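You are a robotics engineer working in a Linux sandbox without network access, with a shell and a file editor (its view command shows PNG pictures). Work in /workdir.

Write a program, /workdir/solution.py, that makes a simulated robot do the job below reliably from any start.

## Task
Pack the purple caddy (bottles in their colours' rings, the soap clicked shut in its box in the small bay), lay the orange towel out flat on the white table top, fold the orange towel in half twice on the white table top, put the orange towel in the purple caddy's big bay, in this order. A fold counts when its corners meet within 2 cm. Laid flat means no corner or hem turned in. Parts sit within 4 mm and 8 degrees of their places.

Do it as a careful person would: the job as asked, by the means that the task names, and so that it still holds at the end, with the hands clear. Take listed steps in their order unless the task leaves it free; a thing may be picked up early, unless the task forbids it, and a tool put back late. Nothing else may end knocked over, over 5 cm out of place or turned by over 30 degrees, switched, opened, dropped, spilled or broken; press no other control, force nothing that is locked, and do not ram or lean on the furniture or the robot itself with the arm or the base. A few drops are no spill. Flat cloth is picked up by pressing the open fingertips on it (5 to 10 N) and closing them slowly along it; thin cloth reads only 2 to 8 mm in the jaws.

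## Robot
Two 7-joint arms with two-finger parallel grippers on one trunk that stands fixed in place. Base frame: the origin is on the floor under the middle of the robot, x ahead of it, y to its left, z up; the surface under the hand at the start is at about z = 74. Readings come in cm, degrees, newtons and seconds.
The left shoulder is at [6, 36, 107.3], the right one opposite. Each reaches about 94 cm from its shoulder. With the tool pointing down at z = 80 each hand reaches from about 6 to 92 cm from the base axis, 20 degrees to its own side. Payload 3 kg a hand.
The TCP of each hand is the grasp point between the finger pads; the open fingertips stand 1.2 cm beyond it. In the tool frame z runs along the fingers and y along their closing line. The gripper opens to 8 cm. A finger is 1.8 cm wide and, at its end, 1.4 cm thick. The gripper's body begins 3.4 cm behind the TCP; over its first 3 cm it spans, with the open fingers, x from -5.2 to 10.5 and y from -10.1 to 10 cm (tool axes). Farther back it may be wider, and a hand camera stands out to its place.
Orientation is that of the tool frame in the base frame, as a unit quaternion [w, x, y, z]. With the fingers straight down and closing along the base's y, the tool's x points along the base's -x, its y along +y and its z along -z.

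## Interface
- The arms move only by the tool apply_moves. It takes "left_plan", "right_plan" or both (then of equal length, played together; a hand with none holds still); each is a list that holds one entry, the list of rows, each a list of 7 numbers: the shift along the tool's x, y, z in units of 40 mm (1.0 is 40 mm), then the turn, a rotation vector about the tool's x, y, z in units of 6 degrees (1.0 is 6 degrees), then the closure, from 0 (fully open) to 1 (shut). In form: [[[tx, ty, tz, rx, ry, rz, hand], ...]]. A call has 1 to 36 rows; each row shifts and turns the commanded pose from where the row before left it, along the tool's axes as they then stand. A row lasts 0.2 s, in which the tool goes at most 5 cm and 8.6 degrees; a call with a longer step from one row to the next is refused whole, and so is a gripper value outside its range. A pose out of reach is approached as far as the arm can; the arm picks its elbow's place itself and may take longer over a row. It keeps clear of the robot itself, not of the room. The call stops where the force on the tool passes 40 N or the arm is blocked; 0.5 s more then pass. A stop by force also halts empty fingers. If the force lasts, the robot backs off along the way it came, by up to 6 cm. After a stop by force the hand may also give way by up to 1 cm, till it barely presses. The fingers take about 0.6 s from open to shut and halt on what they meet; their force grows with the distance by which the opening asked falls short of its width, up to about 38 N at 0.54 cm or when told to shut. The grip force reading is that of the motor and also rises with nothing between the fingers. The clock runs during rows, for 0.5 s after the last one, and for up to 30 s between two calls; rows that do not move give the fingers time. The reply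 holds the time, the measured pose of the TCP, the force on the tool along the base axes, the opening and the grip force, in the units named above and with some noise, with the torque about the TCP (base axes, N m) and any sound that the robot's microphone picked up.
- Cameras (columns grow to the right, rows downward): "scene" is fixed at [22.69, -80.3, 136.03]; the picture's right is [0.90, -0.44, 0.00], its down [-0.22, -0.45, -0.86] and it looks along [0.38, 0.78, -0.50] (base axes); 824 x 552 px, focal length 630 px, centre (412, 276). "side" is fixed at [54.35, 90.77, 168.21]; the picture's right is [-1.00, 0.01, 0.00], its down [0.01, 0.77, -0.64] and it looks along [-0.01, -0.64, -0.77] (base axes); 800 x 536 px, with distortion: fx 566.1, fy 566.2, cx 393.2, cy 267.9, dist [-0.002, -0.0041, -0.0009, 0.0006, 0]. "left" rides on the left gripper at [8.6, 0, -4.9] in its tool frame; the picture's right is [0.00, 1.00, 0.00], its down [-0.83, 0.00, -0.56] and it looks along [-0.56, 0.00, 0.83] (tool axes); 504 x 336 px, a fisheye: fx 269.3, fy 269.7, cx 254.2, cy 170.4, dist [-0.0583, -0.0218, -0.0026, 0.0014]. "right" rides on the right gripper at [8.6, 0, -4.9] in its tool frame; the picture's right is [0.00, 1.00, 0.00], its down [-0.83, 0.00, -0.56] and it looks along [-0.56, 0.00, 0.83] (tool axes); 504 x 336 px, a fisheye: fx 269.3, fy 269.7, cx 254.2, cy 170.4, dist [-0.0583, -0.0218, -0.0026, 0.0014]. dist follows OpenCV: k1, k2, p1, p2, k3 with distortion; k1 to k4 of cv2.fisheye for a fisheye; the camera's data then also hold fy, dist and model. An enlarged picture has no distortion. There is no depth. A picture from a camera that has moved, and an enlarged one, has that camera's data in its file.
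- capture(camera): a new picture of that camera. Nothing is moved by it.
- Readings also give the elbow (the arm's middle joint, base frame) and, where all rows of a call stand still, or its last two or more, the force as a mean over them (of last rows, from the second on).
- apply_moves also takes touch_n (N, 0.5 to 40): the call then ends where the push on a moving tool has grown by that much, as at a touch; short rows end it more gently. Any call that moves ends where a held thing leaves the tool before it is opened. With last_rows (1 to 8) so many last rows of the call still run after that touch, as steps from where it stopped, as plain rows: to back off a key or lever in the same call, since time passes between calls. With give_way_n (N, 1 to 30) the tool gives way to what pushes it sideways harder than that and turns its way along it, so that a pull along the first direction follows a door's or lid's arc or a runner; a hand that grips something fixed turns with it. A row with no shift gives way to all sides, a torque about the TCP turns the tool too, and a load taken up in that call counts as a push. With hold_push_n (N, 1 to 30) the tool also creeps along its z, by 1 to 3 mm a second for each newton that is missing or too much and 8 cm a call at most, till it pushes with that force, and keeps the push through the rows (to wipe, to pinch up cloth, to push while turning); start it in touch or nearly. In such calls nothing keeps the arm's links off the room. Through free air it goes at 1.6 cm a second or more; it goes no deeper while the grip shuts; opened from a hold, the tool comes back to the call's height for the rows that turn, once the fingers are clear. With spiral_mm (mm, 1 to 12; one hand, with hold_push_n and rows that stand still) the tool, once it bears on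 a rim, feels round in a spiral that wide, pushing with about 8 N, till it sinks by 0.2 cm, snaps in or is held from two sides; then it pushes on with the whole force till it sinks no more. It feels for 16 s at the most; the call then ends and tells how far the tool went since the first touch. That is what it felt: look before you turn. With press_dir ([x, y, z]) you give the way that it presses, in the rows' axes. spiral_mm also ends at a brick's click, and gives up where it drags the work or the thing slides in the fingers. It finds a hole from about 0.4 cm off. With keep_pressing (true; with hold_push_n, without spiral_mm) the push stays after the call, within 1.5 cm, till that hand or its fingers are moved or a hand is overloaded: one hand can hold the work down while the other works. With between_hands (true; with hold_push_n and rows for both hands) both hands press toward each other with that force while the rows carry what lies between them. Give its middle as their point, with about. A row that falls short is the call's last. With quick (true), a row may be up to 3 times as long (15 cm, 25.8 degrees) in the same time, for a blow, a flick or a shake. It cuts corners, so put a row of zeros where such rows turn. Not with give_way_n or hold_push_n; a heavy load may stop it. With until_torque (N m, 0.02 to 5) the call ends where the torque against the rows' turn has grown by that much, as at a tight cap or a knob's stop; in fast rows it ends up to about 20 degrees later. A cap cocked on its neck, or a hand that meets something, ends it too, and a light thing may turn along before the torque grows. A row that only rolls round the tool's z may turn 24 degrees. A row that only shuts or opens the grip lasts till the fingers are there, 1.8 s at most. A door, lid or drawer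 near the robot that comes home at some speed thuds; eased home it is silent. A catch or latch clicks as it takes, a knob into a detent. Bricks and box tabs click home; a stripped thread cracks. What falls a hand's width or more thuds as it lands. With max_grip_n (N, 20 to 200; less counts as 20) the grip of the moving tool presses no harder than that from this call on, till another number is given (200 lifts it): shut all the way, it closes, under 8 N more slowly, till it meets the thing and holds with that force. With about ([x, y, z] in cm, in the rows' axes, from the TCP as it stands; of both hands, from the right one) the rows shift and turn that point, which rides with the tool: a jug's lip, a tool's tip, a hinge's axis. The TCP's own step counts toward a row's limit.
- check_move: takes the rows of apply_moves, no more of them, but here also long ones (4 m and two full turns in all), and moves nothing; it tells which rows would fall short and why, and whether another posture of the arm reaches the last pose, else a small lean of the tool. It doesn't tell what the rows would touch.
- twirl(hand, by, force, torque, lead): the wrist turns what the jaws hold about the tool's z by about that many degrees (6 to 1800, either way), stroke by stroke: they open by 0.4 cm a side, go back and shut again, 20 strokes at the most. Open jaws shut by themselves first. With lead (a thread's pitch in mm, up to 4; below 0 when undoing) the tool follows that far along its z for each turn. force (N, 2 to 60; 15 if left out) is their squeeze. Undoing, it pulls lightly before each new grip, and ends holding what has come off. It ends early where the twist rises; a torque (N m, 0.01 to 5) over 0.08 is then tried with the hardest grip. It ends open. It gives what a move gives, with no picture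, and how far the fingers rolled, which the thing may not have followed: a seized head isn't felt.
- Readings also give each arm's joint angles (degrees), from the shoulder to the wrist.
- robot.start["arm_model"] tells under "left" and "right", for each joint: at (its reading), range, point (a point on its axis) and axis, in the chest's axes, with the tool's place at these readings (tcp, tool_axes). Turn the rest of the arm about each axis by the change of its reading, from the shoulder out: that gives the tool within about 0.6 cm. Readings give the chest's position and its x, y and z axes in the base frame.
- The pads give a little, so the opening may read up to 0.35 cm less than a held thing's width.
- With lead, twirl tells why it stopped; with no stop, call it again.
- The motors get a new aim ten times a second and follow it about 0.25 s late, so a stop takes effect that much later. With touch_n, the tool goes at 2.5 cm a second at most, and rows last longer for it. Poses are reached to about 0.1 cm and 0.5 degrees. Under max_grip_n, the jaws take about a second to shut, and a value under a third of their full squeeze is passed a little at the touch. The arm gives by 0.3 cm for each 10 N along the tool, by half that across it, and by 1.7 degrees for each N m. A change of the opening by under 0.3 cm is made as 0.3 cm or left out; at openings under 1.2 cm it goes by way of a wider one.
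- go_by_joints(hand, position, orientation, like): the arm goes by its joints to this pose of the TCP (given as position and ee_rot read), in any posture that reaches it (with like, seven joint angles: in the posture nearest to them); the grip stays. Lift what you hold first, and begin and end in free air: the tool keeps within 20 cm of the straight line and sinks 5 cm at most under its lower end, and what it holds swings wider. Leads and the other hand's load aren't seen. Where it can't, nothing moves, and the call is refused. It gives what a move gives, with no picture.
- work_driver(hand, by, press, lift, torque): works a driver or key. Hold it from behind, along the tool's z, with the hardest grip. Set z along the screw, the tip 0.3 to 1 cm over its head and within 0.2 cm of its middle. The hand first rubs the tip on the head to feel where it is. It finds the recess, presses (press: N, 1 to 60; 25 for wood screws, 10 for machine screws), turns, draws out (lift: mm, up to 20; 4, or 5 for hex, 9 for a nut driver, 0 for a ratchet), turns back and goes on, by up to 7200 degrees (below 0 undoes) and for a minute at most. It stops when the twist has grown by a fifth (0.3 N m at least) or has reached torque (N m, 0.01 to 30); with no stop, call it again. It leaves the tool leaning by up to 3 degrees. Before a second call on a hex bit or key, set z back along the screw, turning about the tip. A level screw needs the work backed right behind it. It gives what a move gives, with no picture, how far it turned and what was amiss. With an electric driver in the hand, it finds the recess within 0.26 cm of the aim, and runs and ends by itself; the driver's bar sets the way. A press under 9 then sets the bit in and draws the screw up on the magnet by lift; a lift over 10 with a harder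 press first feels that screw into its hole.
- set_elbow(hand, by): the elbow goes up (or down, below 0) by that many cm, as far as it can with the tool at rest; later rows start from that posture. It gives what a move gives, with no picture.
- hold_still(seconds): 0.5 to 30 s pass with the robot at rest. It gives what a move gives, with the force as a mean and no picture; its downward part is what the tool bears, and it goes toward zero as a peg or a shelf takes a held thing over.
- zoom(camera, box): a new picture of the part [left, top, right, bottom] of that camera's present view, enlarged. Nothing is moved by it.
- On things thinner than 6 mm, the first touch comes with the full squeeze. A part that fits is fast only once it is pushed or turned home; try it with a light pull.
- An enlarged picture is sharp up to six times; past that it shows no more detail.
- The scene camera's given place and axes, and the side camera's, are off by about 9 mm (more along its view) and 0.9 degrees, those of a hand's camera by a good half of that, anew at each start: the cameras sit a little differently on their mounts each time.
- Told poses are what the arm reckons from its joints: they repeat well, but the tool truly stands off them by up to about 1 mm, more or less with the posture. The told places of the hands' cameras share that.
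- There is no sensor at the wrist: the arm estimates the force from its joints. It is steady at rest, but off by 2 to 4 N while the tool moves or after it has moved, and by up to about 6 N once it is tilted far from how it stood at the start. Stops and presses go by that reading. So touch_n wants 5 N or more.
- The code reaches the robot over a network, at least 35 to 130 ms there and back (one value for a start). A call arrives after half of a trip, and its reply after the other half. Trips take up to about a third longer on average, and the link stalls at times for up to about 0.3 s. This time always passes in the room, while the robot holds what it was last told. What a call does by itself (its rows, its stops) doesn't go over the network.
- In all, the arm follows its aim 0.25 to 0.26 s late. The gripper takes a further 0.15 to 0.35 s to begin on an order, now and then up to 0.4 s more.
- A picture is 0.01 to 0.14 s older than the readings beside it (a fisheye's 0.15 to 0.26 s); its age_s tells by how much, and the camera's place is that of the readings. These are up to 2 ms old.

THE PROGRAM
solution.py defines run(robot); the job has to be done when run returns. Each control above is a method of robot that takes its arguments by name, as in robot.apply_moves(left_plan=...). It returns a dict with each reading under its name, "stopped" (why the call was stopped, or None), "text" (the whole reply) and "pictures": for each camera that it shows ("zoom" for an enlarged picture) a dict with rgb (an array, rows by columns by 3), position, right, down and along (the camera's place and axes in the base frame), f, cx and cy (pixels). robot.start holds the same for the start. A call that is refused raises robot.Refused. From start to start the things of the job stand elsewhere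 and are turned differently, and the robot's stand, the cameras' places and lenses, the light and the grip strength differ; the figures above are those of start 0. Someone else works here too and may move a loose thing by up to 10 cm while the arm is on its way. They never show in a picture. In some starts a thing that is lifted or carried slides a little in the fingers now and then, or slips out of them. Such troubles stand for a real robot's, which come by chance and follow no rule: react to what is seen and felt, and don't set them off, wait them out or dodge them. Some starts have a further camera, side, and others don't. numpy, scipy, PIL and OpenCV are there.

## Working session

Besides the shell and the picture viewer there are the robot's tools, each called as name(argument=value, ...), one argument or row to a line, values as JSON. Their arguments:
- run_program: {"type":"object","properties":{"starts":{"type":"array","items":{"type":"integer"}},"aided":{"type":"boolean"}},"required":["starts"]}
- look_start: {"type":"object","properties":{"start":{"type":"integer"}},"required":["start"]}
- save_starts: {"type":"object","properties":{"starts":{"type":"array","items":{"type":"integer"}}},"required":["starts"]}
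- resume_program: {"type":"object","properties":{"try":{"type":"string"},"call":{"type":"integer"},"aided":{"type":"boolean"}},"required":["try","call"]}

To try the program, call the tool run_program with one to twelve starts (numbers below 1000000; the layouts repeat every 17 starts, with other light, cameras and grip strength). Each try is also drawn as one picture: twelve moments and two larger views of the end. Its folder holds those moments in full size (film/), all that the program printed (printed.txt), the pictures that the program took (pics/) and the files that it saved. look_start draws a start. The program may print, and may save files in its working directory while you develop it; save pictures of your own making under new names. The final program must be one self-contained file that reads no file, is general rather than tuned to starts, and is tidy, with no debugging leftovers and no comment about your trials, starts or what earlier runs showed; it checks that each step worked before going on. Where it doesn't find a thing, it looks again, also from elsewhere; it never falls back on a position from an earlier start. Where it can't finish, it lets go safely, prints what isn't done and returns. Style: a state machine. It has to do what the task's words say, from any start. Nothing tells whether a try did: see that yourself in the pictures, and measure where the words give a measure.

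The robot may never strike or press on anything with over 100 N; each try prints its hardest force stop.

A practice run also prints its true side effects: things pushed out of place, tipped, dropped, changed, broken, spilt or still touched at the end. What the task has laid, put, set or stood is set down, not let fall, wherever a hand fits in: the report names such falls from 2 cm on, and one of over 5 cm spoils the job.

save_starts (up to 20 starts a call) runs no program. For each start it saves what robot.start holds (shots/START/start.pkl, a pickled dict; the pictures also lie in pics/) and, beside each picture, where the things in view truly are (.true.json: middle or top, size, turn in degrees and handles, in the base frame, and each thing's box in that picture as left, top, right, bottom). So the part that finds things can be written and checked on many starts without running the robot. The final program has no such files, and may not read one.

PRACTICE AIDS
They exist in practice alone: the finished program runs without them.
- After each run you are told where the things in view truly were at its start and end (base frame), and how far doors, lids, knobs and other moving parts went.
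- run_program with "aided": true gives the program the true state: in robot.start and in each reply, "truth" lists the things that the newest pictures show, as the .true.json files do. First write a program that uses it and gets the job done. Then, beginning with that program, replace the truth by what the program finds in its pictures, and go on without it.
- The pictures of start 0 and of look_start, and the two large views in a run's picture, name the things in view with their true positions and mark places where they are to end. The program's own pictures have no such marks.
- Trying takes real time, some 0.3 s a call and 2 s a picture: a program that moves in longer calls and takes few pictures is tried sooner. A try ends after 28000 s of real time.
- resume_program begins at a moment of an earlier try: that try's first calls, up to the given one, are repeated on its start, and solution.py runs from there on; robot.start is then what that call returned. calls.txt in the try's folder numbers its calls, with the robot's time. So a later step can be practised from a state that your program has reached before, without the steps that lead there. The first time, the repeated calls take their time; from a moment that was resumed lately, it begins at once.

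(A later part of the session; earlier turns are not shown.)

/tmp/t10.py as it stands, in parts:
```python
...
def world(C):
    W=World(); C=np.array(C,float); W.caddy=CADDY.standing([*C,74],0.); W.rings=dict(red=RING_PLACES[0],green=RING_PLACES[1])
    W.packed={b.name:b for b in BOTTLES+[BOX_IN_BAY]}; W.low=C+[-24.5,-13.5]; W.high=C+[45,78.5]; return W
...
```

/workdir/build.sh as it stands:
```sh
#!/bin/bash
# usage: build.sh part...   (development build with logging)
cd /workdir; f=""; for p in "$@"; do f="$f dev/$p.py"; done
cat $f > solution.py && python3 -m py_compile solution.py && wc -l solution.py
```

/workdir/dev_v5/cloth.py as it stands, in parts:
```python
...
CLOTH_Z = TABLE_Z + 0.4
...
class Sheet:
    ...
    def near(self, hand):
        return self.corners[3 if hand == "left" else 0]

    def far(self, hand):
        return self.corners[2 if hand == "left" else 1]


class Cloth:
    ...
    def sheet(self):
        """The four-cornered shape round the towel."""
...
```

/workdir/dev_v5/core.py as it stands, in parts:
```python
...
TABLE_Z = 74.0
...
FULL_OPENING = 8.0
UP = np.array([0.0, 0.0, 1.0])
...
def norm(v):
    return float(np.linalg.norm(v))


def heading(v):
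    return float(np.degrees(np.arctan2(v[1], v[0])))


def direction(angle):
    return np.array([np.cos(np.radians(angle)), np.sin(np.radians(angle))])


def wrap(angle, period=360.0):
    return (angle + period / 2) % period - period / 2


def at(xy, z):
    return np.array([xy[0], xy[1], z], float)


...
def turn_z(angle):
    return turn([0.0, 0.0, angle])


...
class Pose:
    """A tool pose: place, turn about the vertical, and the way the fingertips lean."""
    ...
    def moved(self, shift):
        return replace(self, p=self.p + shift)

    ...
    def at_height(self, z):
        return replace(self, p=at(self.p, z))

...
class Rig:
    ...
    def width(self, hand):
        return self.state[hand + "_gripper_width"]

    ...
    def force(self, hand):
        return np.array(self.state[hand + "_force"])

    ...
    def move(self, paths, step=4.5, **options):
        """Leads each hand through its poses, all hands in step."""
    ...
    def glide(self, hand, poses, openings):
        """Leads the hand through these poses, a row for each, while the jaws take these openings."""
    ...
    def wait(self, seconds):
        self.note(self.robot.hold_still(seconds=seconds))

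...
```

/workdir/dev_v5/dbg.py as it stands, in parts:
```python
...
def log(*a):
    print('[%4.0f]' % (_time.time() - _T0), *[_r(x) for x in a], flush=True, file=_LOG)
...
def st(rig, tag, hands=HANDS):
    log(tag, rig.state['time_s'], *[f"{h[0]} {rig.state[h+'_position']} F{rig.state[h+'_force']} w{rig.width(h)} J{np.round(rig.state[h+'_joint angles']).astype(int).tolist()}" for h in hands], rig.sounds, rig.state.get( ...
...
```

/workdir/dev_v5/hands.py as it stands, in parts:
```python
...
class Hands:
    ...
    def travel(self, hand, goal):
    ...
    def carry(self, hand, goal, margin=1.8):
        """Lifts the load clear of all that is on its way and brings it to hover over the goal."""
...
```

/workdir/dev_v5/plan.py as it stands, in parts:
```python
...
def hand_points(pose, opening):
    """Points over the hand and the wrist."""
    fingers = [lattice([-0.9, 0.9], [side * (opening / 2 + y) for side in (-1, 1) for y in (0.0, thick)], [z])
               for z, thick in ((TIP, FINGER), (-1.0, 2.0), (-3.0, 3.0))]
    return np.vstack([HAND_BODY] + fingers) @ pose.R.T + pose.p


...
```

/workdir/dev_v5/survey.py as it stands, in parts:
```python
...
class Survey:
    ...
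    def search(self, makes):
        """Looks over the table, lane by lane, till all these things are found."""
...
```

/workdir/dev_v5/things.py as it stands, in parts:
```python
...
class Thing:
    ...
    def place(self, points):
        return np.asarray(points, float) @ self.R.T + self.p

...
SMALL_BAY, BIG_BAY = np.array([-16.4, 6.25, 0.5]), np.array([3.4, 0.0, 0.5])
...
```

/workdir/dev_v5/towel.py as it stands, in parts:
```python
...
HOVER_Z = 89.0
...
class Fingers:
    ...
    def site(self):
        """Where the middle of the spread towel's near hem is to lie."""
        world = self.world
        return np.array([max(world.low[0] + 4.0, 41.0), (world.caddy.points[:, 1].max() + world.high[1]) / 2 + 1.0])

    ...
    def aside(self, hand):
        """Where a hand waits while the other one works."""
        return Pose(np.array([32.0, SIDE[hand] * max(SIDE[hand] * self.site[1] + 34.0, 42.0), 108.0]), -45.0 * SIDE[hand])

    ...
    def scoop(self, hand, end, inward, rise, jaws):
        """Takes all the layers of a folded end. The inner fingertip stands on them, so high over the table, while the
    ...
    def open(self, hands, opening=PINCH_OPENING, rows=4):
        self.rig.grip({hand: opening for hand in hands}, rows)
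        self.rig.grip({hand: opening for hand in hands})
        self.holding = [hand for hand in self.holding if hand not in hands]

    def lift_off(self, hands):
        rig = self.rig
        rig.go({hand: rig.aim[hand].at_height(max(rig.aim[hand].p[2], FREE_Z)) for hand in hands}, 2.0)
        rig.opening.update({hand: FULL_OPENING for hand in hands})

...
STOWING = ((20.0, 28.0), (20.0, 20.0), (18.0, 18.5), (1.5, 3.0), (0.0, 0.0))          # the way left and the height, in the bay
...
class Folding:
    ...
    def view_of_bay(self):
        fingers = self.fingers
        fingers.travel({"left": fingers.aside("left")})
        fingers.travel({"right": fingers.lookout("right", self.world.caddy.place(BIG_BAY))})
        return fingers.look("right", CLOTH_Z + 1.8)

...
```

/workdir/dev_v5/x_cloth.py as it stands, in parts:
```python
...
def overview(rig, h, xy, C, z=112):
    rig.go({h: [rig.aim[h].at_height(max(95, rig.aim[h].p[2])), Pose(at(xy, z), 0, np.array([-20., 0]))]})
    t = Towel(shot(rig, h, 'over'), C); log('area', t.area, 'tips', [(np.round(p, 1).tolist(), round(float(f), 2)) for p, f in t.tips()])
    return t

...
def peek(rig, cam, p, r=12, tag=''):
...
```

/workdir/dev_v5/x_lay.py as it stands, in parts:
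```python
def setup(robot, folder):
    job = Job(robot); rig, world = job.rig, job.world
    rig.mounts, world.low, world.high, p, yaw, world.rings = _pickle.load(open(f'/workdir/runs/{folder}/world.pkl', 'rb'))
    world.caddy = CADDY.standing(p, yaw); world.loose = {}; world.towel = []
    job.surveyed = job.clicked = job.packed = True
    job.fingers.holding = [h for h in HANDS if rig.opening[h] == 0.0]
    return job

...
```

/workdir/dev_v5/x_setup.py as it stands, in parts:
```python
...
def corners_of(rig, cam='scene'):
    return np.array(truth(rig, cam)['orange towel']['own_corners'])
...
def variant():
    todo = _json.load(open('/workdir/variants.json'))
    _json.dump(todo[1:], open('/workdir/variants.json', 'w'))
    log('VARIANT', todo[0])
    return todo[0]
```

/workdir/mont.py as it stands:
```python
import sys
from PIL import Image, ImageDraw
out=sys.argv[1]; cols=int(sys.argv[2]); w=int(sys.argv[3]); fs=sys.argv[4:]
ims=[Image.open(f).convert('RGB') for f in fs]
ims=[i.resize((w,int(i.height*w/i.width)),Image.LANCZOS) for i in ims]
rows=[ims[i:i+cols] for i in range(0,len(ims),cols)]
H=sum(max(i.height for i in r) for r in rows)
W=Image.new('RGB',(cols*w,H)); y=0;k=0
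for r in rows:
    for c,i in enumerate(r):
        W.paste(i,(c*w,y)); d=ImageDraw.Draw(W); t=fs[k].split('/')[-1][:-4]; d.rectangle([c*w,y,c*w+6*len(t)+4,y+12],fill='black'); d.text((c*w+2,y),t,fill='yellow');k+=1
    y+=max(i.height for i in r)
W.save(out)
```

```bash
cd /workdir && cat > dev/x_close.py <<'E'

def closed_cycle(job, V, into_bay):
    rig, fingers, hand = job.rig, job.fingers, 'right'
    cloth = fingers.overview(CLOTH_Z + 1.0); sheet = cloth.sheet()
    c = corners_of(rig, 'right'); log('CYCLE', V, 'corners', c, 'spread', max(norm((a - b)[:2]) for a in c for b in c))
    fingers.travel({"left": fingers.aside("left")})
    left, ahead = sheet.left, sheet.ahead
    end = (sheet.near('left') + sheet.far('left')) / 2 + V.get('across', 0.0) * ahead
    end = end + ((c[:, :2].mean(axis=0) + 23.0 * left - end) @ left) * left
    log('end by sheet', (sheet.near('left') + sheet.far('left')) / 2, 'used', end)
    fingers.travel({hand: Pose(at(end - 4.0 * left, HOVER_Z), heading(ahead))})
    fingers.scoop(hand, end + V.get('out', 0.5) * left, -left, V.get('rise', 1.3), (1.2, 3.0))
    peek(rig, rig.aim[hand].p, 'scooped')
    g = rig.aim[hand].p
    peeled = Pose(g + at(-16.0 * left, 20.0), heading(ahead))
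    fingers.carry([{hand: pose} for pose in (peeled, peeled.at_height(105.0))], 2.5)
    rig.wait(1.0)
    st(rig, 'hanging', [hand])
    peek(rig, rig.aim[hand].p - UP * 11, 'hanging', 22)
    if into_bay:
        caddy = job.world.caddy; way = direction(wrap(caddy.yaw, 180.0))
        goal = Pose(caddy.place(BIG_BAY) + turn_z(heading(way)) @ np.array([7.5, 0.0, 3.0]), heading(way) - 90.0)
    else:
        way = np.array([0.0, 1.0]); goal = Pose(np.array([50.0, fingers.site[1] - 3.0, 77.0]), 0.0)
    path = [goal.moved(at(-a * way, b)) for a, b in V.get('path', STOWING)]
    fingers.carry([{hand: path[0]}], 2.5)
    rig.wait(1.5)
    for k, pose in enumerate(path[1:-1]):
        fingers.carry([{hand: pose}], 1.5)
        if k == 1: peek(rig, rig.aim[hand].p - UP * 12, 'landing', 22)
    rig.move({hand: path[-1]}, 0.4, touch_n=6.0)
    peek(rig, rig.aim[hand].p - at(8 * way, 0), 'down', 22)
    spread = np.linspace(0.0, FULL_OPENING - rig.width(hand), 11)[1:]
    rig.glide(hand, [rig.aim[hand].moved(at(way, 0) * more / 2) for more in spread], rig.width(hand) + spread)
    fingers.holding = []
    fingers.lift_off([hand])
    peek(rig, rig.aim[hand].p * [1, 1, 0] + [0, 0, 76] - at(8 * way, 0), 'released', 22)


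def run(robot):
    V = variant()
    job = setup(robot, V.get('world', '041_start10'))
    job.fingers.holding = []; job.rig.opening.update(left=8.0, right=8.0)
    for k, W in enumerate(V['cycles']):
        closed_cycle(job, W, W.get('bay', False))
    job.folding.view_of_bay()
    c = corners_of(job.rig, 'right'); log('FINAL corners', c, 'spread', max(norm((a - b)[:2]) for a in c for b in c))
E
echo '[{"cycles":[{"path":[[21,28],[21,21],[16,18],[1.5,3],[0,0]]},{"bay":true,"path":[[21,28],[21,21],[16,18],[1.5,3],[0,0]]}]}]' > variants.json
./build.sh core view things plan world hands survey packing cloth towel dbg job x_setup x_close
```

```text
2589 solution.py
```

resume_program(
  try="091_start10",
  call=343,
  aided=true,
)

```text
start 10: the program crashed; ended at 724 s after 17 calls; force stops 0; side effects: bc towel is still touched; picture: runs/119_start10/film.png
truly, at the start (base frame, cm): soap box middle [36.3, 16.4, 75.8], turned 89.0 degrees; soap bar middle [48.9, 10.4, 75.7], turned -120.0 degrees; shampoo bottle middle [27.6, 19.6, 79.5], turned 165.0 degrees; rinse bottle middle [61.0, 9.2, 79.5], turned -73.0 degrees; soap box lid middle [33.1, 4.7, 75.3], turned -167.0 degrees; orange towel middle [50.8, -20.5, 76.6], its own corners [[43.9, -11.3, 74.8], [51.8, -19.5, 74.3], [60.9, -31.7, 74.3], [45.8, -13.0, 78.8]], 22% lying open; white table top top [58.5, -17.5, 74.0], turned -90.0 degrees; purple caddy's big bay top [51.4, -50.0, 74.5], turned -90.0 degrees; bath caddy middle [48.0, -50.0, 76.9], turned -90.0 degrees; floor fan vanes middle [58.8, 51.9, 99.0], turned to 0.0 degrees (shut 0.0, open 180.0)
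truly, at the end (base frame, cm): soap box middle [31.6, -43.8, 76.3], turned -90.0 degrees; shampoo bottle middle [31.7, -51.7, 80.0], turned 156.0 degrees; rinse bottle middle [31.5, -58.2, 80.0], turned -152.0 degrees; soap box lid middle [31.6, -43.8, 78.9], turned 90.0 degrees; orange towel middle [54.0, -17.6, 75.2], its own corners [[47.5, -28.7, 75.6], [47.8, -27.9, 76.1], [48.5, -28.4, 74.3], [48.2, -28.9, 75.0]], 25% lying open; white table top top [58.5, -17.5, 74.0], turned -90.0 degrees; purple caddy's big bay top [51.4, -50.0, 74.5], turned -90.0 degrees; floor fan vanes middle [58.8, 51.9, 99.0], turned to 0.0 degrees (shut 0.0, open 180.0); bath caddy middle [48.0, -50.0, 76.9], turned -90.0 degrees
truly, parts that move: floor fan vanes turns from 0 (shut) to 180 (open) degrees: 0 at the start, 0 to 0 on the way, 0 at the end
Traceback (most recent call last):
  File "solution.py", line 2587, in run
    closed_cycle(job, W, W.get('bay', False))
    ~~~~~~~~~~~~^^^^^^^^^^^^^^^^^^^^^^^^^^^^^
  File "solution.py", line 2554, in closed_cycle
    fingers.scoop(hand, end + V.get('out', 0.5) * left, -left, V.get('rise', 1.3), (1.2, 3.0))
    ~~~~~~~~~~~~~^^^^^^^^^^^^^^^^^^^^^^^^^^^^^^^^^^^^^^^^^^^^^^^^^^^^^^^^^^^^^^^^^^^^^^^^^^^^^
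  File "solution.py", line 1809, in scoop
    raise Setback(f"the jaws read {width:.2f} cm round the towel's end")
<run_path>.Setback: the jaws read 1.17 cm round the towel's end
```

```bash
cd /workdir; cut -c1-260 runs/119_start10/log.txt; sed -i "s/V.get('rise', 1.3), (1.2, 3.0))/V.get('rise', 1.3), (0.8, 3.0))/" dev/x_close.py; echo '[{"cycles":[{"out":0.0,"path":[[21,28],[21,21],[16,18],[1.5,3],[0,0]]},{"out":0.0,"bay":true,"path":[[21,28],[21,21],[16,18],[1.5,3],[0,0]]}]}]' > variants.json
./build.sh core view things plan world hands survey packing cloth towel dbg job x_setup x_close
```

```text
[   0] VARIANT {'cycles': [{'path': [[21, 28], [21, 21], [16, 18], [1.5, 3], [0, 0]]}, {'bay': True, 'path': [[21, 28], [21, 21], [16, 18], [1.5, 3], [0, 0]]}]}
[   5]   cloth 1 share 0.26 whole True sides [14.0, 23.51, 13.8, 23.6] gaps [0.42, 0.32, 0.92, 0.32] corners [[47.42, -28.49], [61.42, -28.49], [60.82, -4.99], [47.02, -4.89]] TRUE [0.26, 78.5, [[47.3, -28.1, 75.5], [47.7, -27.8, 76.1], [48.3, -27.8, 74.3], [4
[   7]   cloth 2 share 0.25 whole True sides [13.83, 22.21, 13.73, 22.61] gaps [0.08, 0.15, 0.78, 0.31] corners [[47.26, -27.94], [61.08, -27.45], [60.47, -5.25], [46.75, -5.34]] TRUE [0.26, 78.5, [[47.3, -28.1, 75.5], [47.7, -27.8, 76.1], [48.3, -27.8, 74.3],
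[   8] CYCLE {'path': [[21, 28], [21, 21], [16, 18], [1.5, 3], [0, 0]]} corners [[47.3, -28.1, 75.5], [47.7, -27.8, 76.1], [48.3, -27.8, 74.3], [47.9, -28.2, 74.9]] spread 1.04
[  11] end by sheet [53.61, -5.29] used [53.6, -4.85]
[  17] pressed [53.66956823 -8.12877852 75.88527733] 712.7 r [53.69, -8.12, 75.99] F[-1.2, 0.2, 3.5] w8.0 J[36, 34, -4, 121, -10, 29, 40]  None
[  18]    NOW before [[47.3, -28.1, 75.5], [47.7, -27.8, 76.1], [48.3, -27.8, 74.3], [47.9, -28.2, 74.9]] 78.5
[  32] pinched 718.2 r [53.78, -10.83, 76.13] F[-1.0, 1.1, 4.3] w1.17 J[45, 37, -13, 116, -20, 43, 49]  None
2589 solution.py
```

resume_program(
  try="091_start10",
  call=343,
  aided=true,
)

```text
start 10: the program ran to its end; ended at 805 s after 77 calls; force stops 0; side effects: none; picture: runs/120_start10/film.png
truly, at the start (base frame, cm): soap box middle [36.3, 16.4, 75.8], turned 89.0 degrees; soap bar middle [48.9, 10.4, 75.7], turned -120.0 degrees; shampoo bottle middle [27.6, 19.6, 79.5], turned 165.0 degrees; rinse bottle middle [61.0, 9.2, 79.5], turned -73.0 degrees; soap box lid middle [33.1, 4.7, 75.3], turned -167.0 degrees; orange towel middle [50.8, -20.5, 76.6], its own corners [[43.9, -11.3, 74.8], [51.8, -19.5, 74.3], [60.9, -31.7, 74.3], [45.8, -13.0, 78.8]], 22% lying open; white table top top [58.5, -17.5, 74.0], turned -90.0 degrees; purple caddy's big bay top [51.4, -50.0, 74.5], turned -90.0 degrees; bath caddy middle [48.0, -50.0, 76.9], turned -90.0 degrees; floor fan vanes middle [58.8, 51.9, 99.0], turned to 0.0 degrees (shut 0.0, open 180.0)
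truly, at the end (base frame, cm): soap box middle [32.6, -43.9, 76.3], turned -90.0 degrees; shampoo bottle middle [33.2, -51.9, 80.0], turned 154.0 degrees; rinse bottle middle [33.1, -58.1, 80.0], turned -150.0 degrees; soap box lid middle [32.6, -43.9, 78.9], turned 90.0 degrees; orange towel middle [54.2, -51.4, 76.0], its own corners [[43.3, -46.5, 76.0], [44.4, -46.5, 76.6], [42.5, -45.4, 74.9], [44.0, -45.8, 75.8]], 26% lying open; white table top top [58.5, -17.5, 74.0], turned -90.0 degrees; purple caddy's big bay top [52.8, -50.0, 74.5], turned -90.0 degrees; floor fan vanes middle [58.8, 51.9, 99.0], turned to 0.0 degrees (shut 0.0, open 180.0); bath caddy middle [49.4, -50.0, 76.9], turned -90.0 degrees
truly, parts that move: floor fan vanes turns from 0 (shut) to 180 (open) degrees: 0 at the start, 0 to 0 on the way, 0 at the end
```

```bash
cd /workdir; grep -v "cloth [0-9]" runs/120_start10/log.txt | cut -c1-220; python3 mont.py /tmp/m.png 5 380 runs/120_start10/z*.png
```

```text
[   0] VARIANT {'cycles': [{'out': 0.0, 'path': [[21, 28], [21, 21], [16, 18], [1.5, 3], [0, 0]]}, {'out': 0.0, 'bay': True, 'path': [[21, 28], [21, 21], [16, 18], [1.5, 3], [0, 0]]}]}
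[   7] CYCLE {'out': 0.0, 'path': [[21, 28], [21, 21], [16, 18], [1.5, 3], [0, 0]]} corners [[47.3, -28.1, 75.5], [47.7, -27.8, 76.1], [48.3, -27.8, 74.3], [47.9, -28.2, 74.9]] spread 1.04
[  10] end by sheet [53.61, -5.29] used [53.6, -4.85]
[  15] pressed [53.68012677 -8.62866703 75.88527733] 712.8 r [53.68, -8.62, 76.02] F[-0.4, 1.4, 2.5] w8.0 J[35, 34, -4, 122, -10, 29, 39]  None
[  16]    NOW before [[47.3, -28.1, 75.5], [47.7, -27.8, 76.1], [48.3, -27.8, 74.3], [47.9, -28.2, 74.9]] 78.5
[  30] pinched 718.7 r [53.75, -11.57, 76.07] F[-1.4, 3.8, 4.2] w1.4 J[45, 36, -13, 117, -20, 42, 49]  None
[  32] scooped [32.0, 42.07, 108.0] [[47.3, -28.1, 75.5], [47.7, -27.7, 76.1], [48.3, -27.8, 74.3], [48.0, -28.3, 74.9]]
[  45] hanging 724.1 r [54.02, -27.74, 104.99] F[1.4, -0.6, -1.6] w1.33 J[24, -9, -14, 132, -2, 57, 10]  None
[  47] hanging [32.0, 42.07, 108.0] [[47.6, -29.7, 87.4], [46.9, -30.4, 89.2], [47.8, -27.9, 85.9], [48.8, -29.0, 86.4]]
[  64] landing [32.0, 42.06, 108.01] [[43.6, -24.3, 77.4], [42.8, -25.0, 79.2], [43.7, -22.3, 75.9], [44.7, -23.7, 76.4]]
[  84] down [31.99, 42.05, 108.01] [[43.4, -21.2, 75.5], [42.9, -20.4, 76.2], [43.7, -20.6, 74.3], [44.3, -21.5, 75.0]]
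[ 103] released [32.02, 42.05, 108.01] [[43.5, -21.4, 75.5], [43.0, -20.6, 76.2], [43.7, -20.8, 74.3], [44.3, -21.7, 75.0]]
[ 110] CYCLE {'out': 0.0, 'bay': True, 'path': [[21, 28], [21, 21], [16, 18], [1.5, 3], [0, 0]]} corners [[43.5, -21.4, 75.5], [43.0, -20.6, 76.2], [43.7, -20.8, 74.3], [44.3, -21.7, 75.0]] spread 1.7
[ 115] end by sheet [50.39, 0.33] used [50.47, 1.5]
[ 120] pressed [50.23616174 -2.2748004  75.88527733] 761.7 r [50.12, -2.43, 75.95] F[-1.3, -1.6, 5.3] w8.0 J[46, 35, -7, 120, -3, 31, 46]  None
[ 121]    NOW before [[43.5, -21.4, 75.5], [42.9, -20.6, 76.2], [43.7, -20.8, 74.3], [44.3, -21.7, 75.0]] 77.8
[ 137] pinched 767.9 r [50.07, -5.32, 76.14] F[-2.3, 1.2, 12.5] w1.09 J[53, 38, -14, 114, -12, 47, 54]  None
[ 140] scooped [31.96, 41.99, 108.04] [[43.6, -21.5, 75.5], [43.1, -20.7, 76.2], [43.8, -20.9, 74.3], [44.4, -21.7, 74.9]]
[ 155] hanging 773.4 r [49.11, -21.51, 104.78] F[1.3, 0.4, -1.9] w0.94 J[40, -15, -20, 138, -6, 57, 27]  None
[ 158] hanging [31.98, 41.98, 108.04] [[44.4, -21.7, 85.7], [44.4, -22.7, 87.2], [44.1, -19.7, 82.5], [44.6, -21.2, 84.8]]
[ 182] landing [31.94, 41.98, 108.05] [[42.9, -46.0, 76.1], [41.7, -46.0, 77.6], [42.4, -44.8, 74.8], [43.3, -45.3, 75.8]]
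[ 203] down [31.97, 41.99, 108.04] [[43.1, -45.9, 76.0], [44.2, -46.1, 76.6], [42.4, -44.8, 74.9], [43.8, -45.3, 75.8]]
[ 215] released [31.99, 41.98, 108.04] [[43.3, -46.5, 76.0], [44.4, -46.5, 76.6], [42.5, -45.4, 74.9], [44.0, -45.8, 75.8]]
[ 223] FINAL corners [[43.3, -46.5, 76.0], [44.4, -46.5, 76.6], [42.5, -45.4, 74.9], [44.0, -45.8, 75.8]] spread 2.2
```

View /tmp/m.png

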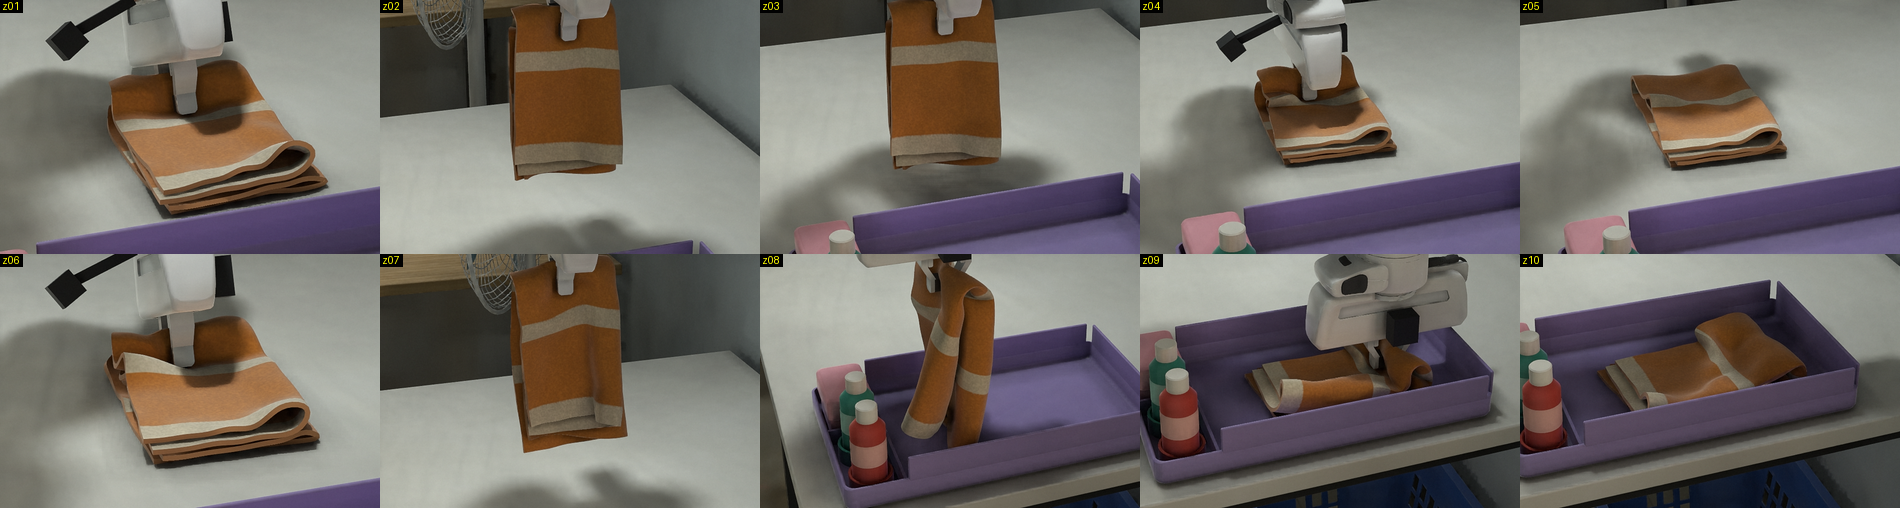

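```bash
cd /workdir && for s in 95 97 98 99; do echo == $s; grep -B14 "short" runs/118_start$s/log.txt | grep -E "NOW|pinched|turned|short|swept" | sed -E 's/ J\[.*//' | cut -c1-150; done; grep -n "capture" runs/118_start99/calls.txt | tail -30 | cut -c1-80
```

```text
== 95
[1080]    NOW before [[43.7, 19.1, 74.3], [43.4, 18.2, 75.4], [43.8, -26.9, 75.7], [43.9, -26.6, 74.3]] 75.9
[1092] pinched 780.1 l [50.02, 12.67, 75.71] F[-0.7, 0.0, 3.0] w0.88
[1112] turned over 787.7 l [50.37, -19.72, 77.89] F[0.4, -1.6, 3.4] w0.86
[1113]    NOW over [[45.7, -16.8, 76.5], [45.0, -16.6, 77.7], [43.7, -26.8, 75.7], [43.8, -26.6, 74.3]] 79.6
[1126]    swept [[2.84, -4.12]]
[1128]    NOW swept [[44.2, -24.7, 76.1], [44.0, -26.4, 75.5], [43.5, -26.9, 74.9], [43.8, -26.6, 74.3]] 77.8
[1141]    short 2.34 aside 0.35
[2051]    NOW before [[44.1, -26.5, 74.3], [44.0, -26.6, 75.5], [43.4, 18.2, 75.2], [43.7, 19.2, 74.3]] 75.9
[2061] pinched 1304.2 l [50.13, 12.98, 75.74] F[0.3, -0.6, 1.2] w0.92
[2077] turned over 1311.0 l [50.46, -19.36, 77.82] F[-1.9, 1.0, 3.0] w0.88
[2078]    NOW over [[44.1, -26.8, 74.3], [43.9, -26.9, 75.5], [44.7, -16.6, 78.2], [45.9, -15.3, 76.9]] 79.8
[2091]    swept [[2.86, -4.1]]
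[2093]    NOW swept [[44.1, -26.8, 74.3], [43.8, -26.9, 74.9], [43.6, -26.7, 75.4], [43.8, -26.0, 76.0]] 77.8
[2105]    short 1.01 aside 0.32
== 97
[1195]    NOW before [[45.4, 34.1, 75.0], [45.1, 33.5, 75.5], [45.2, -11.9, 75.5], [45.2, -11.5, 74.7]] 75.9
[1207] pinched 807.4 l [51.87, 27.93, 75.77] F[-1.4, -1.9, 3.6] w0.87
[1224] turned over 815.0 l [51.67, -4.66, 77.82] F[-2.1, 0.9, 1.1] w0.84
[1225]    NOW over [[46.6, -1.8, 76.6], [46.2, -1.5, 77.6], [45.1, -11.5, 75.5], [45.2, -11.2, 74.7]] 79.3
[1236]    swept [[0.0, -0.0]]
[1238]    NOW swept [[45.3, -9.3, 76.2], [45.1, -11.1, 75.7], [45.0, -11.5, 75.1], [45.1, -11.2, 74.5]] 78.0
[1250]    short 2.68 aside 0.24
[3371]    NOW before [[45.1, -11.8, 74.3], [44.8, -11.9, 75.5], [44.9, 33.1, 75.1], [45.1, 33.8, 74.3]] 76.0
[3379] pinched 2031.8 l [51.71, 27.65, 75.78] F[-0.3, 1.7, 4.7] w0.87
[3392] turned over 2038.4 l [51.63, -4.79, 77.87] F[-1.4, 0.5, 6.5] w0.87
[3394]    NOW over [[45.0, -12.0, 74.3], [44.7, -12.0, 75.5], [45.9, -2.2, 78.2], [46.7, -1.1, 76.9]] 79.7
[3403]    swept [[0.0, -0.0]]
[3406]    NOW swept [[45.0, -12.0, 74.3], [44.6, -12.0, 74.9], [45.0, -12.1, 75.5], [44.8, -11.6, 76.1]] 77.7
[3418]    short 0.88 aside 0.37
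== 98
[1197]    NOW before [[43.5, 27.9, 75.7], [44.2, 29.0, 74.4], [43.6, -16.6, 74.8], [43.5, -17.1, 75.9]] 76.2
[1206] pinched 940.3 l [50.6, 22.51, 75.76] F[0.7, 0.5, 4.3] w0.87
[1222] turned over 946.9 l [50.12, -9.89, 77.83] F[0.2, -0.3, 2.0] w0.83
[1223]    NOW over [[45.2, -5.8, 78.0], [46.6, -6.6, 76.7], [43.6, -16.5, 74.7], [43.4, -17.0, 75.7]] 79.7
[1233]    swept [[0.0, -0.0]]
[1235]    NOW swept [[42.6, -16.2, 75.5], [43.5, -15.1, 76.0], [43.5, -16.5, 74.4], [43.2, -17.0, 75.1]] 78.3
[1246]    short 2.1 aside 0.8
[2398]    NOW before [[43.3, -16.5, 75.7], [43.8, -16.5, 74.3], [43.7, 29.1, 74.3], [43.1, 28.3, 74.5]] 76.2
[2408] pinched 1736.4 l [50.1, 22.82, 75.73] F[2.4, -0.7, 4.9] w0.81
[2421] turned over 1743.0 l [50.1, -9.62, 77.86] F[0.0, 1.0, 3.3] w0.81
[2422]    NOW over [[43.2, -16.3, 75.6], [43.7, -16.3, 74.3], [45.2, -6.9, 76.6], [44.4, -7.0, 76.7]] 80.0
[2433]    swept [[0.0, -0.0]]
[2435]    NOW swept [[43.1, -16.3, 75.0], [43.7, -16.3, 74.3], [44.0, -14.2, 76.4], [43.8, -15.8, 76.8]] 78.3
[2446]    short 2.5 aside 0.4
[3290]    NOW before [[44.0, 27.4, 75.6], [44.0, 28.0, 74.9], [43.9, -17.1, 74.3], [43.9, -16.9, 75.5]] 77.7
[3300] pinched 2311.5 l [48.91, 22.0, 75.74] F[1.5, 0.2, 4.2] w0.97
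[3315] turned over 2318.2 l [49.92, -9.83, 77.87] F[1.6, -0.1, 2.3] w0.94
[3316]    NOW over [[46.0, -7.6, 77.2], [46.9, -6.5, 76.5], [43.8, -17.4, 74.3], [43.9, -17.4, 75.5]] 80.2
[3330]    swept [[0.0, -0.0]]
[3332]    NOW swept [[45.0, -17.2, 75.5], [45.0, -16.3, 76.0], [43.8, -17.4, 74.3], [43.8, -17.3, 75.0]] 79.3
[3344]    short 0.89 aside 0.23
== 99
[ 893]    NOW before [[43.4, 38.2, 75.6], [43.7, 38.9, 74.3], [43.7, -6.8, 74.3], [43.5, -6.7, 75.4]] 76.1
[ 903] pinched 681.2 l [50.23, 32.84, 75.73] F[0.8, -0.1, 2.0] w0.87
[ 919] turned over 688.5 l [50.25, 0.39, 77.84] F[1.3, 0.4, -0.9] w0.83
[ 920]    NOW over [[44.0, 2.7, 77.4], [44.9, 2.7, 76.6], [43.7, -6.7, 74.3], [43.5, -6.7, 75.3]] 79.5
[ 930]    swept [[0.0, -0.0]]
[ 932]    NOW swept [[43.7, -6.3, 75.5], [43.8, -4.5, 76.4], [43.7, -6.7, 74.3], [43.4, -6.7, 74.9]] 78.0
[ 942]    short 2.1 aside 0.23
[1605]    NOW before [[43.7, 39.2, 74.3], [43.4, 38.3, 75.5], [43.9, -6.4, 76.0], [43.8, -6.5, 74.7]] 76.0
[1617] pinched 1101.8 l [50.2, 32.96, 75.75] F[0.3, -0.6, 2.4] w0.87
[1630] turned over 1107.5 l [50.57, 0.59, 77.86] F[1.1, 0.3, -0.3] w0.84
[1631]    NOW over [[45.3, 3.2, 76.6], [44.9, 3.6, 77.9], [43.9, -6.3, 75.9], [43.8, -6.5, 74.7]] 79.7
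[1641]    swept [[0.0, -0.0]]
[1643]    NOW swept [[44.4, -4.2, 76.3], [44.3, -6.1, 75.7], [43.7, -6.4, 75.2], [43.8, -6.5, 74.6]] 77.7
[1655]    short 2.49 aside 0.37
[2644]    NOW before [[42.6, 38.0, 75.2], [43.3, 38.7, 74.3], [43.8, -6.8, 74.3], [43.6, -6.9, 75.2]] 76.2
[2654] pinched 1773.2 l [49.52, 32.92, 75.71] F[0.2, -0.7, 3.4] w0.9
[2668] turned over 1780.4 l [50.08, 0.45, 77.84] F[0.4, -0.2, 1.4] w0.9
[2669]    NOW over [[44.4, 3.5, 78.0], [45.6, 4.1, 76.5], [43.9, -7.0, 74.3], [43.7, -7.2, 75.1]] 80.0
[2678]    swept [[0.0, -0.0]]
[2679]    NOW swept [[43.4, -7.0, 75.5], [43.5, -6.2, 76.3], [43.9, -7.0, 74.3], [43.7, -7.2, 74.9]] 77.7
[2689]    short 0.91 aside 0.21
791:791 1622.7 s capture
801:801 1643.8 s capture
803:803 1645.1 s capture
806:806 1651.8 s capture
808:808 1653.0 s capture
818:818 1671.9 s capture
820:820 1673.2 s capture
830:830 1693.0 s capture
832:832 1694.2 s capture
835:835 1700.8 s capture
837:837 1702.1 s capture
847:847 1721.6 s capture
849:849 1722.8 s capture
855:855 1728.4 s capture
860:860 1737.7 s capture
864:864 1745.4 s capture
866:866 1746.7 s capture
872:872 1759.7 s capture
875:875 1764.0 s capture
878:878 1767.7 s capture
884:884 1780.5 s capture
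889:889 1789.5 s capture
895:895 1804.6 s capture
900:900 1813.9 s capture
902:902 1815.2 s capture
907:907 1824.3 s capture
910:910 1828.2 s capture
916:916 1839.2 s capture
921:921 1853.1 s capture
928:928 1868.6 s capture
```

```bash
cd /workdir && python3 - <<'E'
import re,glob,cv2,numpy as np
ims=[]
for s in (95,97,98,99):
    d=f'runs/118_start{s}'; L=open(d+'/log.txt').read().split('\n')
    for i,l in enumerate(L):
        if ' short ' in l:
            for m in L[i:i+8]:
                k=re.search(r'cloth (\d+) share',m)
                if k:
                    im=cv2.imread(glob.glob(d+'/t%02d_*.png'%int(k[1]))[0])
                    hsv=cv2.cvtColor(im,cv2.COLOR_BGR2HSV); ys,xs=np.nonzero((hsv[...,0]>8)&(hsv[...,0]<20)&(hsv[...,1]>150))
                    y,x=int(np.median(ys)),int(np.median(xs))
                    c=cv2.resize(im[y-55:y+55,x-80:x+80],None,fx=2.4,fy=2.4,interpolation=cv2.INTER_CUBIC)
                    cv2.putText(c,f'{s} {l[10:21]}',(3,14),0,0.5,(0,0,255),2); ims.append(c); break
while len(ims)%5: ims.append(ims[0]*0)
cv2.imwrite('/tmp/m.png',np.vstack([np.hstack(ims[i:i+5]) for i in range(0,len(ims),5)]))
E
```

```text
(no output)
```

View /tmp/m.png

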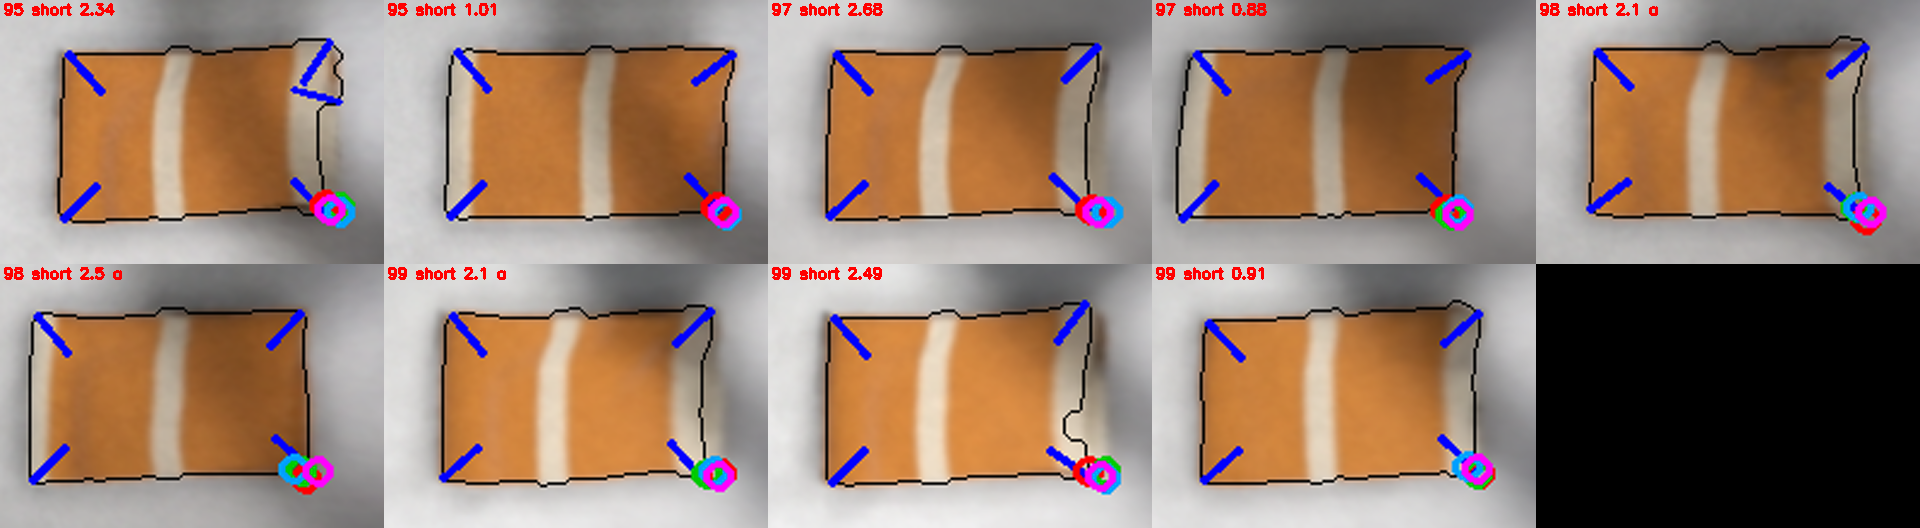

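```bash
cd /workdir && python3 f2.py 112 | head -30; python3 f2.py 09? 10? 110 111 2>/dev/null | head -40 ; ls runs | tail -70 | tr '\n' ' '
```

```text
fold 2: D from bottom, top corner; sight error; jaws; landing of (was top, was bottom); short; spread
112_start91  D 4.39 4.09  err 0.45 - w 0.66 0.53 lands 5.7 4.7 short 2.51 spread 2.4
112_start91  D 5.26 4.46  err 0.61 - w 1.3 
112_start80  D 6.15 4.35  err 0.67 B w 0.77 0.77 lands 7.6 7.3 short 0.64 spread 1.3
112_start92  D 6.23 4.53  err 0.65 B w 0.95 0.92 lands 6.5 6.6 short 1.02 spread 2.5
112_start86  D 6.24 5.14  err 0.22 B w 0.88 0.88 lands 6.9 6.6 short 0.63 spread 0.9
112_start78  D 6.28 4.98  err 0.60 B w 1.0  0.8  lands 5.2 4.0 short 3.12 spread 3.6
112_start85  D 6.32 5.22  err 0.36 B w 0.99 0.86 lands 6.2 4.5 short 2.53 spread 2.4
112_start93  D 6.39 5.09  err 0.42 B w 0.88 0.88 lands 7.0 6.6 short 0.69 spread 0.6
112_start91  D 6.41 5.21  err 0.35 - w 1.46
112_start77  D 6.45 5.15  err 0.15 B w 0.81 0.81 lands 7.4 6.4 short 1.07 spread 1.6
112_start82  D 6.48 5.18  err 0.30 B w 0.75 0.78 lands 7.1 6.7 short 0.71 spread 1.2
112_start83  D 6.59 4.89  err 0.51 B w 0.86 0.84 lands 7.5 7.1 short 0.45 spread 1.1
112_start88  D 6.60 5.10  err 0.33 - w 0.78 0.78 lands 7.4 6.6 short 1.08 spread 0.9
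112_start90  D 6.60 5.10  err 0.34 B w 0.78 0.78 lands 7.3 6.6 short 0.9 spread 1.2
stow: D from each layer (bottom up); sight error of top; jaws; final spread
112_start82  D [5.6 7.3 7.4 7.2] err 0.31 B w 1.39 was 1.8 1.29 spread 1.8 [[1.3, 1.2], [1.4, 0.8], [1.3, 1.1]]
112_start82  D [5.6 6.7 6.7 6.4] err 0.73 B w 1.26 was 1.3
112_start90  D [5.6 7.  7.  6.7] err 0.43 B w 1.27 was 1.6
112_start90  D [5.6 6.7 6.7 6.7] err 0.49 B w 1.43 was 1.3 1.33 spread 1.4 [[1.2, 0.7], [1.0, 0.6], [0.7, 0.4]]
112_start90  D [6.1 7.  6.7 6.3] err 0.26 B w 1.27 was 1.5
112_start90  D [6.6 7.5 7.3 6.6] err 0.26 B w 1.18 was 1.3
112_start86  D [6.6 7.5 7.1 6.8] err 0.20 B w 1.22 was 0.9
112_start93  D [6.8 7.3 7.2 6.8] err 0.14 B w 1.49 was 0.5 1.24 spread 15.4 [[15.4, -0.2], [15.4, -0.7], [14.7, -1.9]]
112_start92  D [6.8 7.8 6.5 6.5] err 0.22 B w 1.43 was 2.6 1.33 spread 2.5 [[1.6, 0.2], [0.4, 0.2], [0.3, 2.3]]
112_start82  D [6.9 7.5 7.3 6.9] err 0.07 B w 1.29 was 1.2
112_start83  D [7.  7.9 7.7 7.3] err 0.10 B w 1.54 was 1.0 1.39 spread 0.9 [[0.7, 0.3], [0.3, 0.8], [0.1, 0.4]]
112_start88  D [7.3 7.7 7.5 6.8] err -0.04 - w 1.34 was 0.9 1.17 spread 0.6 [[0.2, -0.3], [0.1, 0.0], [-0.4, -0.3]]
112_start80  D [7.3 7.8 7.5 7.1] err 0.09 B w 1.4  was 1.4 1.26 spread 2.6 [[1.6, 0.3], [1.8, 1.0], [1.8, 1.9]]
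112_start77  D [7.4 8.1 7.7 6.7] err 0.27 B w 1.42 was 1.7 1.25 spread 1.2 [[1.1, 0.0], [0.2, -0.3], [-0.1, -0.1]]
fold 2: D from bottom, top corner; sight error; jaws; landing of (was top, was bottom); short; spread
stow: D from each layer (bottom up); sight error of top; jaws; final spread
111_start10  D [7.2 7.7 7.5 7.1] err 0.16 B w 1.48 was 0.9 1.25 spread 1.7 [[0.7, -0.4], [0.7, -1.3], [0.1, -1.7]]
071_start73 071_start76 072_start10 073_start10 074_start10 075_start10 076_start10 077_start10 078_start10 079_start10 080_start10 081_start10 082_start10 083_start10 084_start10 085_start10 086_start10 087_start10 088_start10 089_start10 090_start10 091_start10 092_start10 093_start10 094_start10 095_start10 096_start10 097_start10 098_start10 099_start10 100_start10 101_start10 102_start10 103_start10 104_start10 105_start10 106_start10 107_start10 108_start10 109_start10 110_start10 111_start10 112_start77 112_start78 112_start80 112_start82 112_start83 112_start85 112_start86 112_start88 112_start90 112_start91 112_start92 112_start93 116_start10 117_start10 118_start100 118_start101 118_start102 118_start104 118_start105 118_start210 118_start94 118_start95 118_start96 118_start97 118_start98 118_start99 119_start10 120_start10 
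```

```bash
cd /workdir && cat >> dev/x_close.py <<'E'


def run(robot):
    V = variant()
    job = setup(robot, V.get('world', '041_start10'))
    job.fingers.holding = []; job.rig.opening.update(left=8.0, right=8.0)
    rig = job.rig
    if V.get('probe'):
        job.fingers.travel({"left": job.fingers.aside("left")})
        pose = Pose(np.array([53.0, -17.0, 79.0]), 0.0, np.array([0.0, -10.0]))
        rig.opening['right'] = 0.0
        job.fingers.travel({'right': pose.at_height(86.0)})
        for z in (79.0, 77.4, 77.0, 76.7, 76.4, 76.2, 76.0, 75.8, 75.6, 75.4, 75.2):
            rig.move({'right': pose.at_height(z)}, 0.2); rig.wait(0.6)
            log('probe', z, hand_points(rig.pose('right'), 0.0)[:, 2].min() - TABLE_Z, rig.force('right'))
            if rig.force('right')[2] > 25: break
        job.fingers.lift_off(['right'])
    for k, W in enumerate(V['cycles']):
        closed_cycle(job, W, W.get('bay', False))
    job.folding.view_of_bay()
    c = corners_of(job.rig, 'right'); log('FINAL corners', c, 'spread', max(norm((a - b)[:2]) for a in c for b in c))
E
echo '[{"probe":true,"cycles":[{"out":0.5,"rise":0.8,"path":[[21,28],[21,21],[16,18],[1.5,3],[0,0]]}]}]' > variants.json
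./build.sh core view things plan world hands survey packing cloth towel dbg job x_setup x_close
```

```text
2610 solution.py
```

resume_program(
  try="091_start10",
  call=343,
  aided=true,
)

```text
start 10: the program ran to its end; ended at 796 s after 65 calls; force stops 0; side effects: none; picture: runs/121_start10/film.png
truly, at the start (base frame, cm): soap box middle [36.3, 16.4, 75.8], turned 89.0 degrees; soap bar middle [48.9, 10.4, 75.7], turned -120.0 degrees; shampoo bottle middle [27.6, 19.6, 79.5], turned 165.0 degrees; rinse bottle middle [61.0, 9.2, 79.5], turned -73.0 degrees; soap box lid middle [33.1, 4.7, 75.3], turned -167.0 degrees; orange towel middle [50.8, -20.5, 76.6], its own corners [[43.9, -11.3, 74.8], [51.8, -19.5, 74.3], [60.9, -31.7, 74.3], [45.8, -13.0, 78.8]], 22% lying open; white table top top [58.5, -17.5, 74.0], turned -90.0 degrees; purple caddy's big bay top [51.4, -50.0, 74.5], turned -90.0 degrees; bath caddy middle [48.0, -50.0, 76.9], turned -90.0 degrees; floor fan vanes middle [58.8, 51.9, 99.0], turned to 0.0 degrees (shut 0.0, open 180.0)
truly, at the end (base frame, cm): soap box middle [31.6, -43.8, 76.3], turned -90.0 degrees; shampoo bottle middle [31.7, -51.7, 80.0], turned 156.0 degrees; rinse bottle middle [31.5, -58.2, 80.0], turned -152.0 degrees; soap box lid middle [31.6, -43.8, 78.9], turned 90.0 degrees; orange towel middle [51.2, -11.4, 75.4], its own corners [[44.0, -22.3, 74.9], [43.6, -20.9, 75.8], [45.5, -20.1, 74.3], [45.8, -21.8, 74.8]], 27% lying open; white table top top [58.5, -17.5, 74.0], turned -90.0 degrees; purple caddy's big bay top [51.4, -50.0, 74.5], turned -90.0 degrees; floor fan vanes middle [58.8, 51.9, 99.0], turned to 0.0 degrees (shut 0.0, open 180.0); bath caddy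 middle [48.0, -50.0, 76.9], turned -90.0 degrees
truly, parts that move: floor fan vanes turns from 0 (shut) to 180 (open) degrees: 0 at the start, 0 to 0 on the way, 0 at the end
```

```bash
cd /workdir; grep -v "cloth [0-9]" runs/121_start10/log.txt | cut -c1-220; python3 mont.py /tmp/m.png 5 380 runs/121_start10/z*.png
```

```text
[   0] VARIANT {'probe': True, 'cycles': [{'out': 0.5, 'rise': 0.8, 'path': [[21, 28], [21, 21], [16, 18], [1.5, 3], [0, 0]]}]}
[  14] probe 79.0 3.53 [-0.6, 0.7, -0.7]
[  21] probe 77.4 1.89 [1.7, -0.2, 0.5]
[  27] probe 77.0 1.53 [0.6, 0.2, 2.3]
[  33] probe 76.7 1.32 [-0.5, -0.2, 4.5]
[  37] probe 76.4 1.16 [-0.8, 0.1, 7.2]
[  42] probe 76.2 1.07 [-1.5, -1.0, 9.9]
[  46] probe 76.0 1.01 [-2.7, -2.2, 14.4]
[  51] probe 75.8 0.98 [-3.4, -2.7, 16.9]
[  58] probe 75.6 0.86 [-5.8, -7.3, 34.9]
[  71] CYCLE {'out': 0.5, 'rise': 0.8, 'path': [[21, 28], [21, 21], [16, 18], [1.5, 3], [0, 0]]} corners [[47.3, -27.9, 75.5], [47.7, -27.5, 76.1], [48.3, -27.6, 74.3], [48.0, -28.1, 74.9]] spread 1.04
[  75] end by sheet [53.67, -5.29] used [53.65, -4.63]
[  82] pressed [53.7302633  -8.00925422 75.60522071] 754.8 r [53.77, -7.98, 75.98] F[-2.7, 0.4, 7.3] w8.0 J[36, 34, -4, 122, -4, 27, 35]  None
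[  83]    NOW before [[47.3, -27.9, 75.5], [47.7, -27.5, 76.1], [48.3, -27.6, 74.3], [48.0, -28.1, 74.9]] 78.5
[ 106] pinched 760.3 r [53.9, -10.93, 76.17] F[1.6, 2.0, 7.8] w1.09 J[45, 36, -14, 119, -14, 37, 44]  None
[ 110] scooped [31.98, 42.02, 108.01] [[47.3, -27.6, 75.5], [47.8, -27.2, 76.1], [48.3, -27.3, 74.3], [48.0, -27.8, 75.0]]
[ 127] hanging 765.7 r [54.27, -27.15, 105.06] F[-0.4, 2.0, -0.6] w1.01 J[26, -9, -15, 131, -3, 57, 11]  None
[ 130] hanging [31.99, 42.01, 108.01] [[48.3, -28.6, 86.5], [47.9, -29.5, 88.4], [49.8, -25.9, 84.2], [50.8, -27.6, 85.1]]
[ 152] landing [31.98, 42.01, 108.01] [[44.0, -23.9, 76.5], [43.6, -24.6, 78.3], [45.6, -20.8, 74.3], [46.7, -23.0, 75.1]]
[ 178] down [31.99, 42.02, 108.01] [[43.9, -22.0, 74.9], [43.5, -20.5, 75.9], [45.5, -19.9, 74.3], [45.8, -21.6, 74.8]]
[ 198] released [32.02, 42.02, 108.0] [[44.0, -22.3, 74.9], [43.6, -20.9, 75.8], [45.5, -20.1, 74.3], [45.8, -21.8, 74.8]]
[ 207] FINAL corners [[44.0, -22.3, 74.9], [43.6, -20.9, 75.8], [45.5, -20.1, 74.3], [45.8, -21.8, 74.8]] spread 2.66
```

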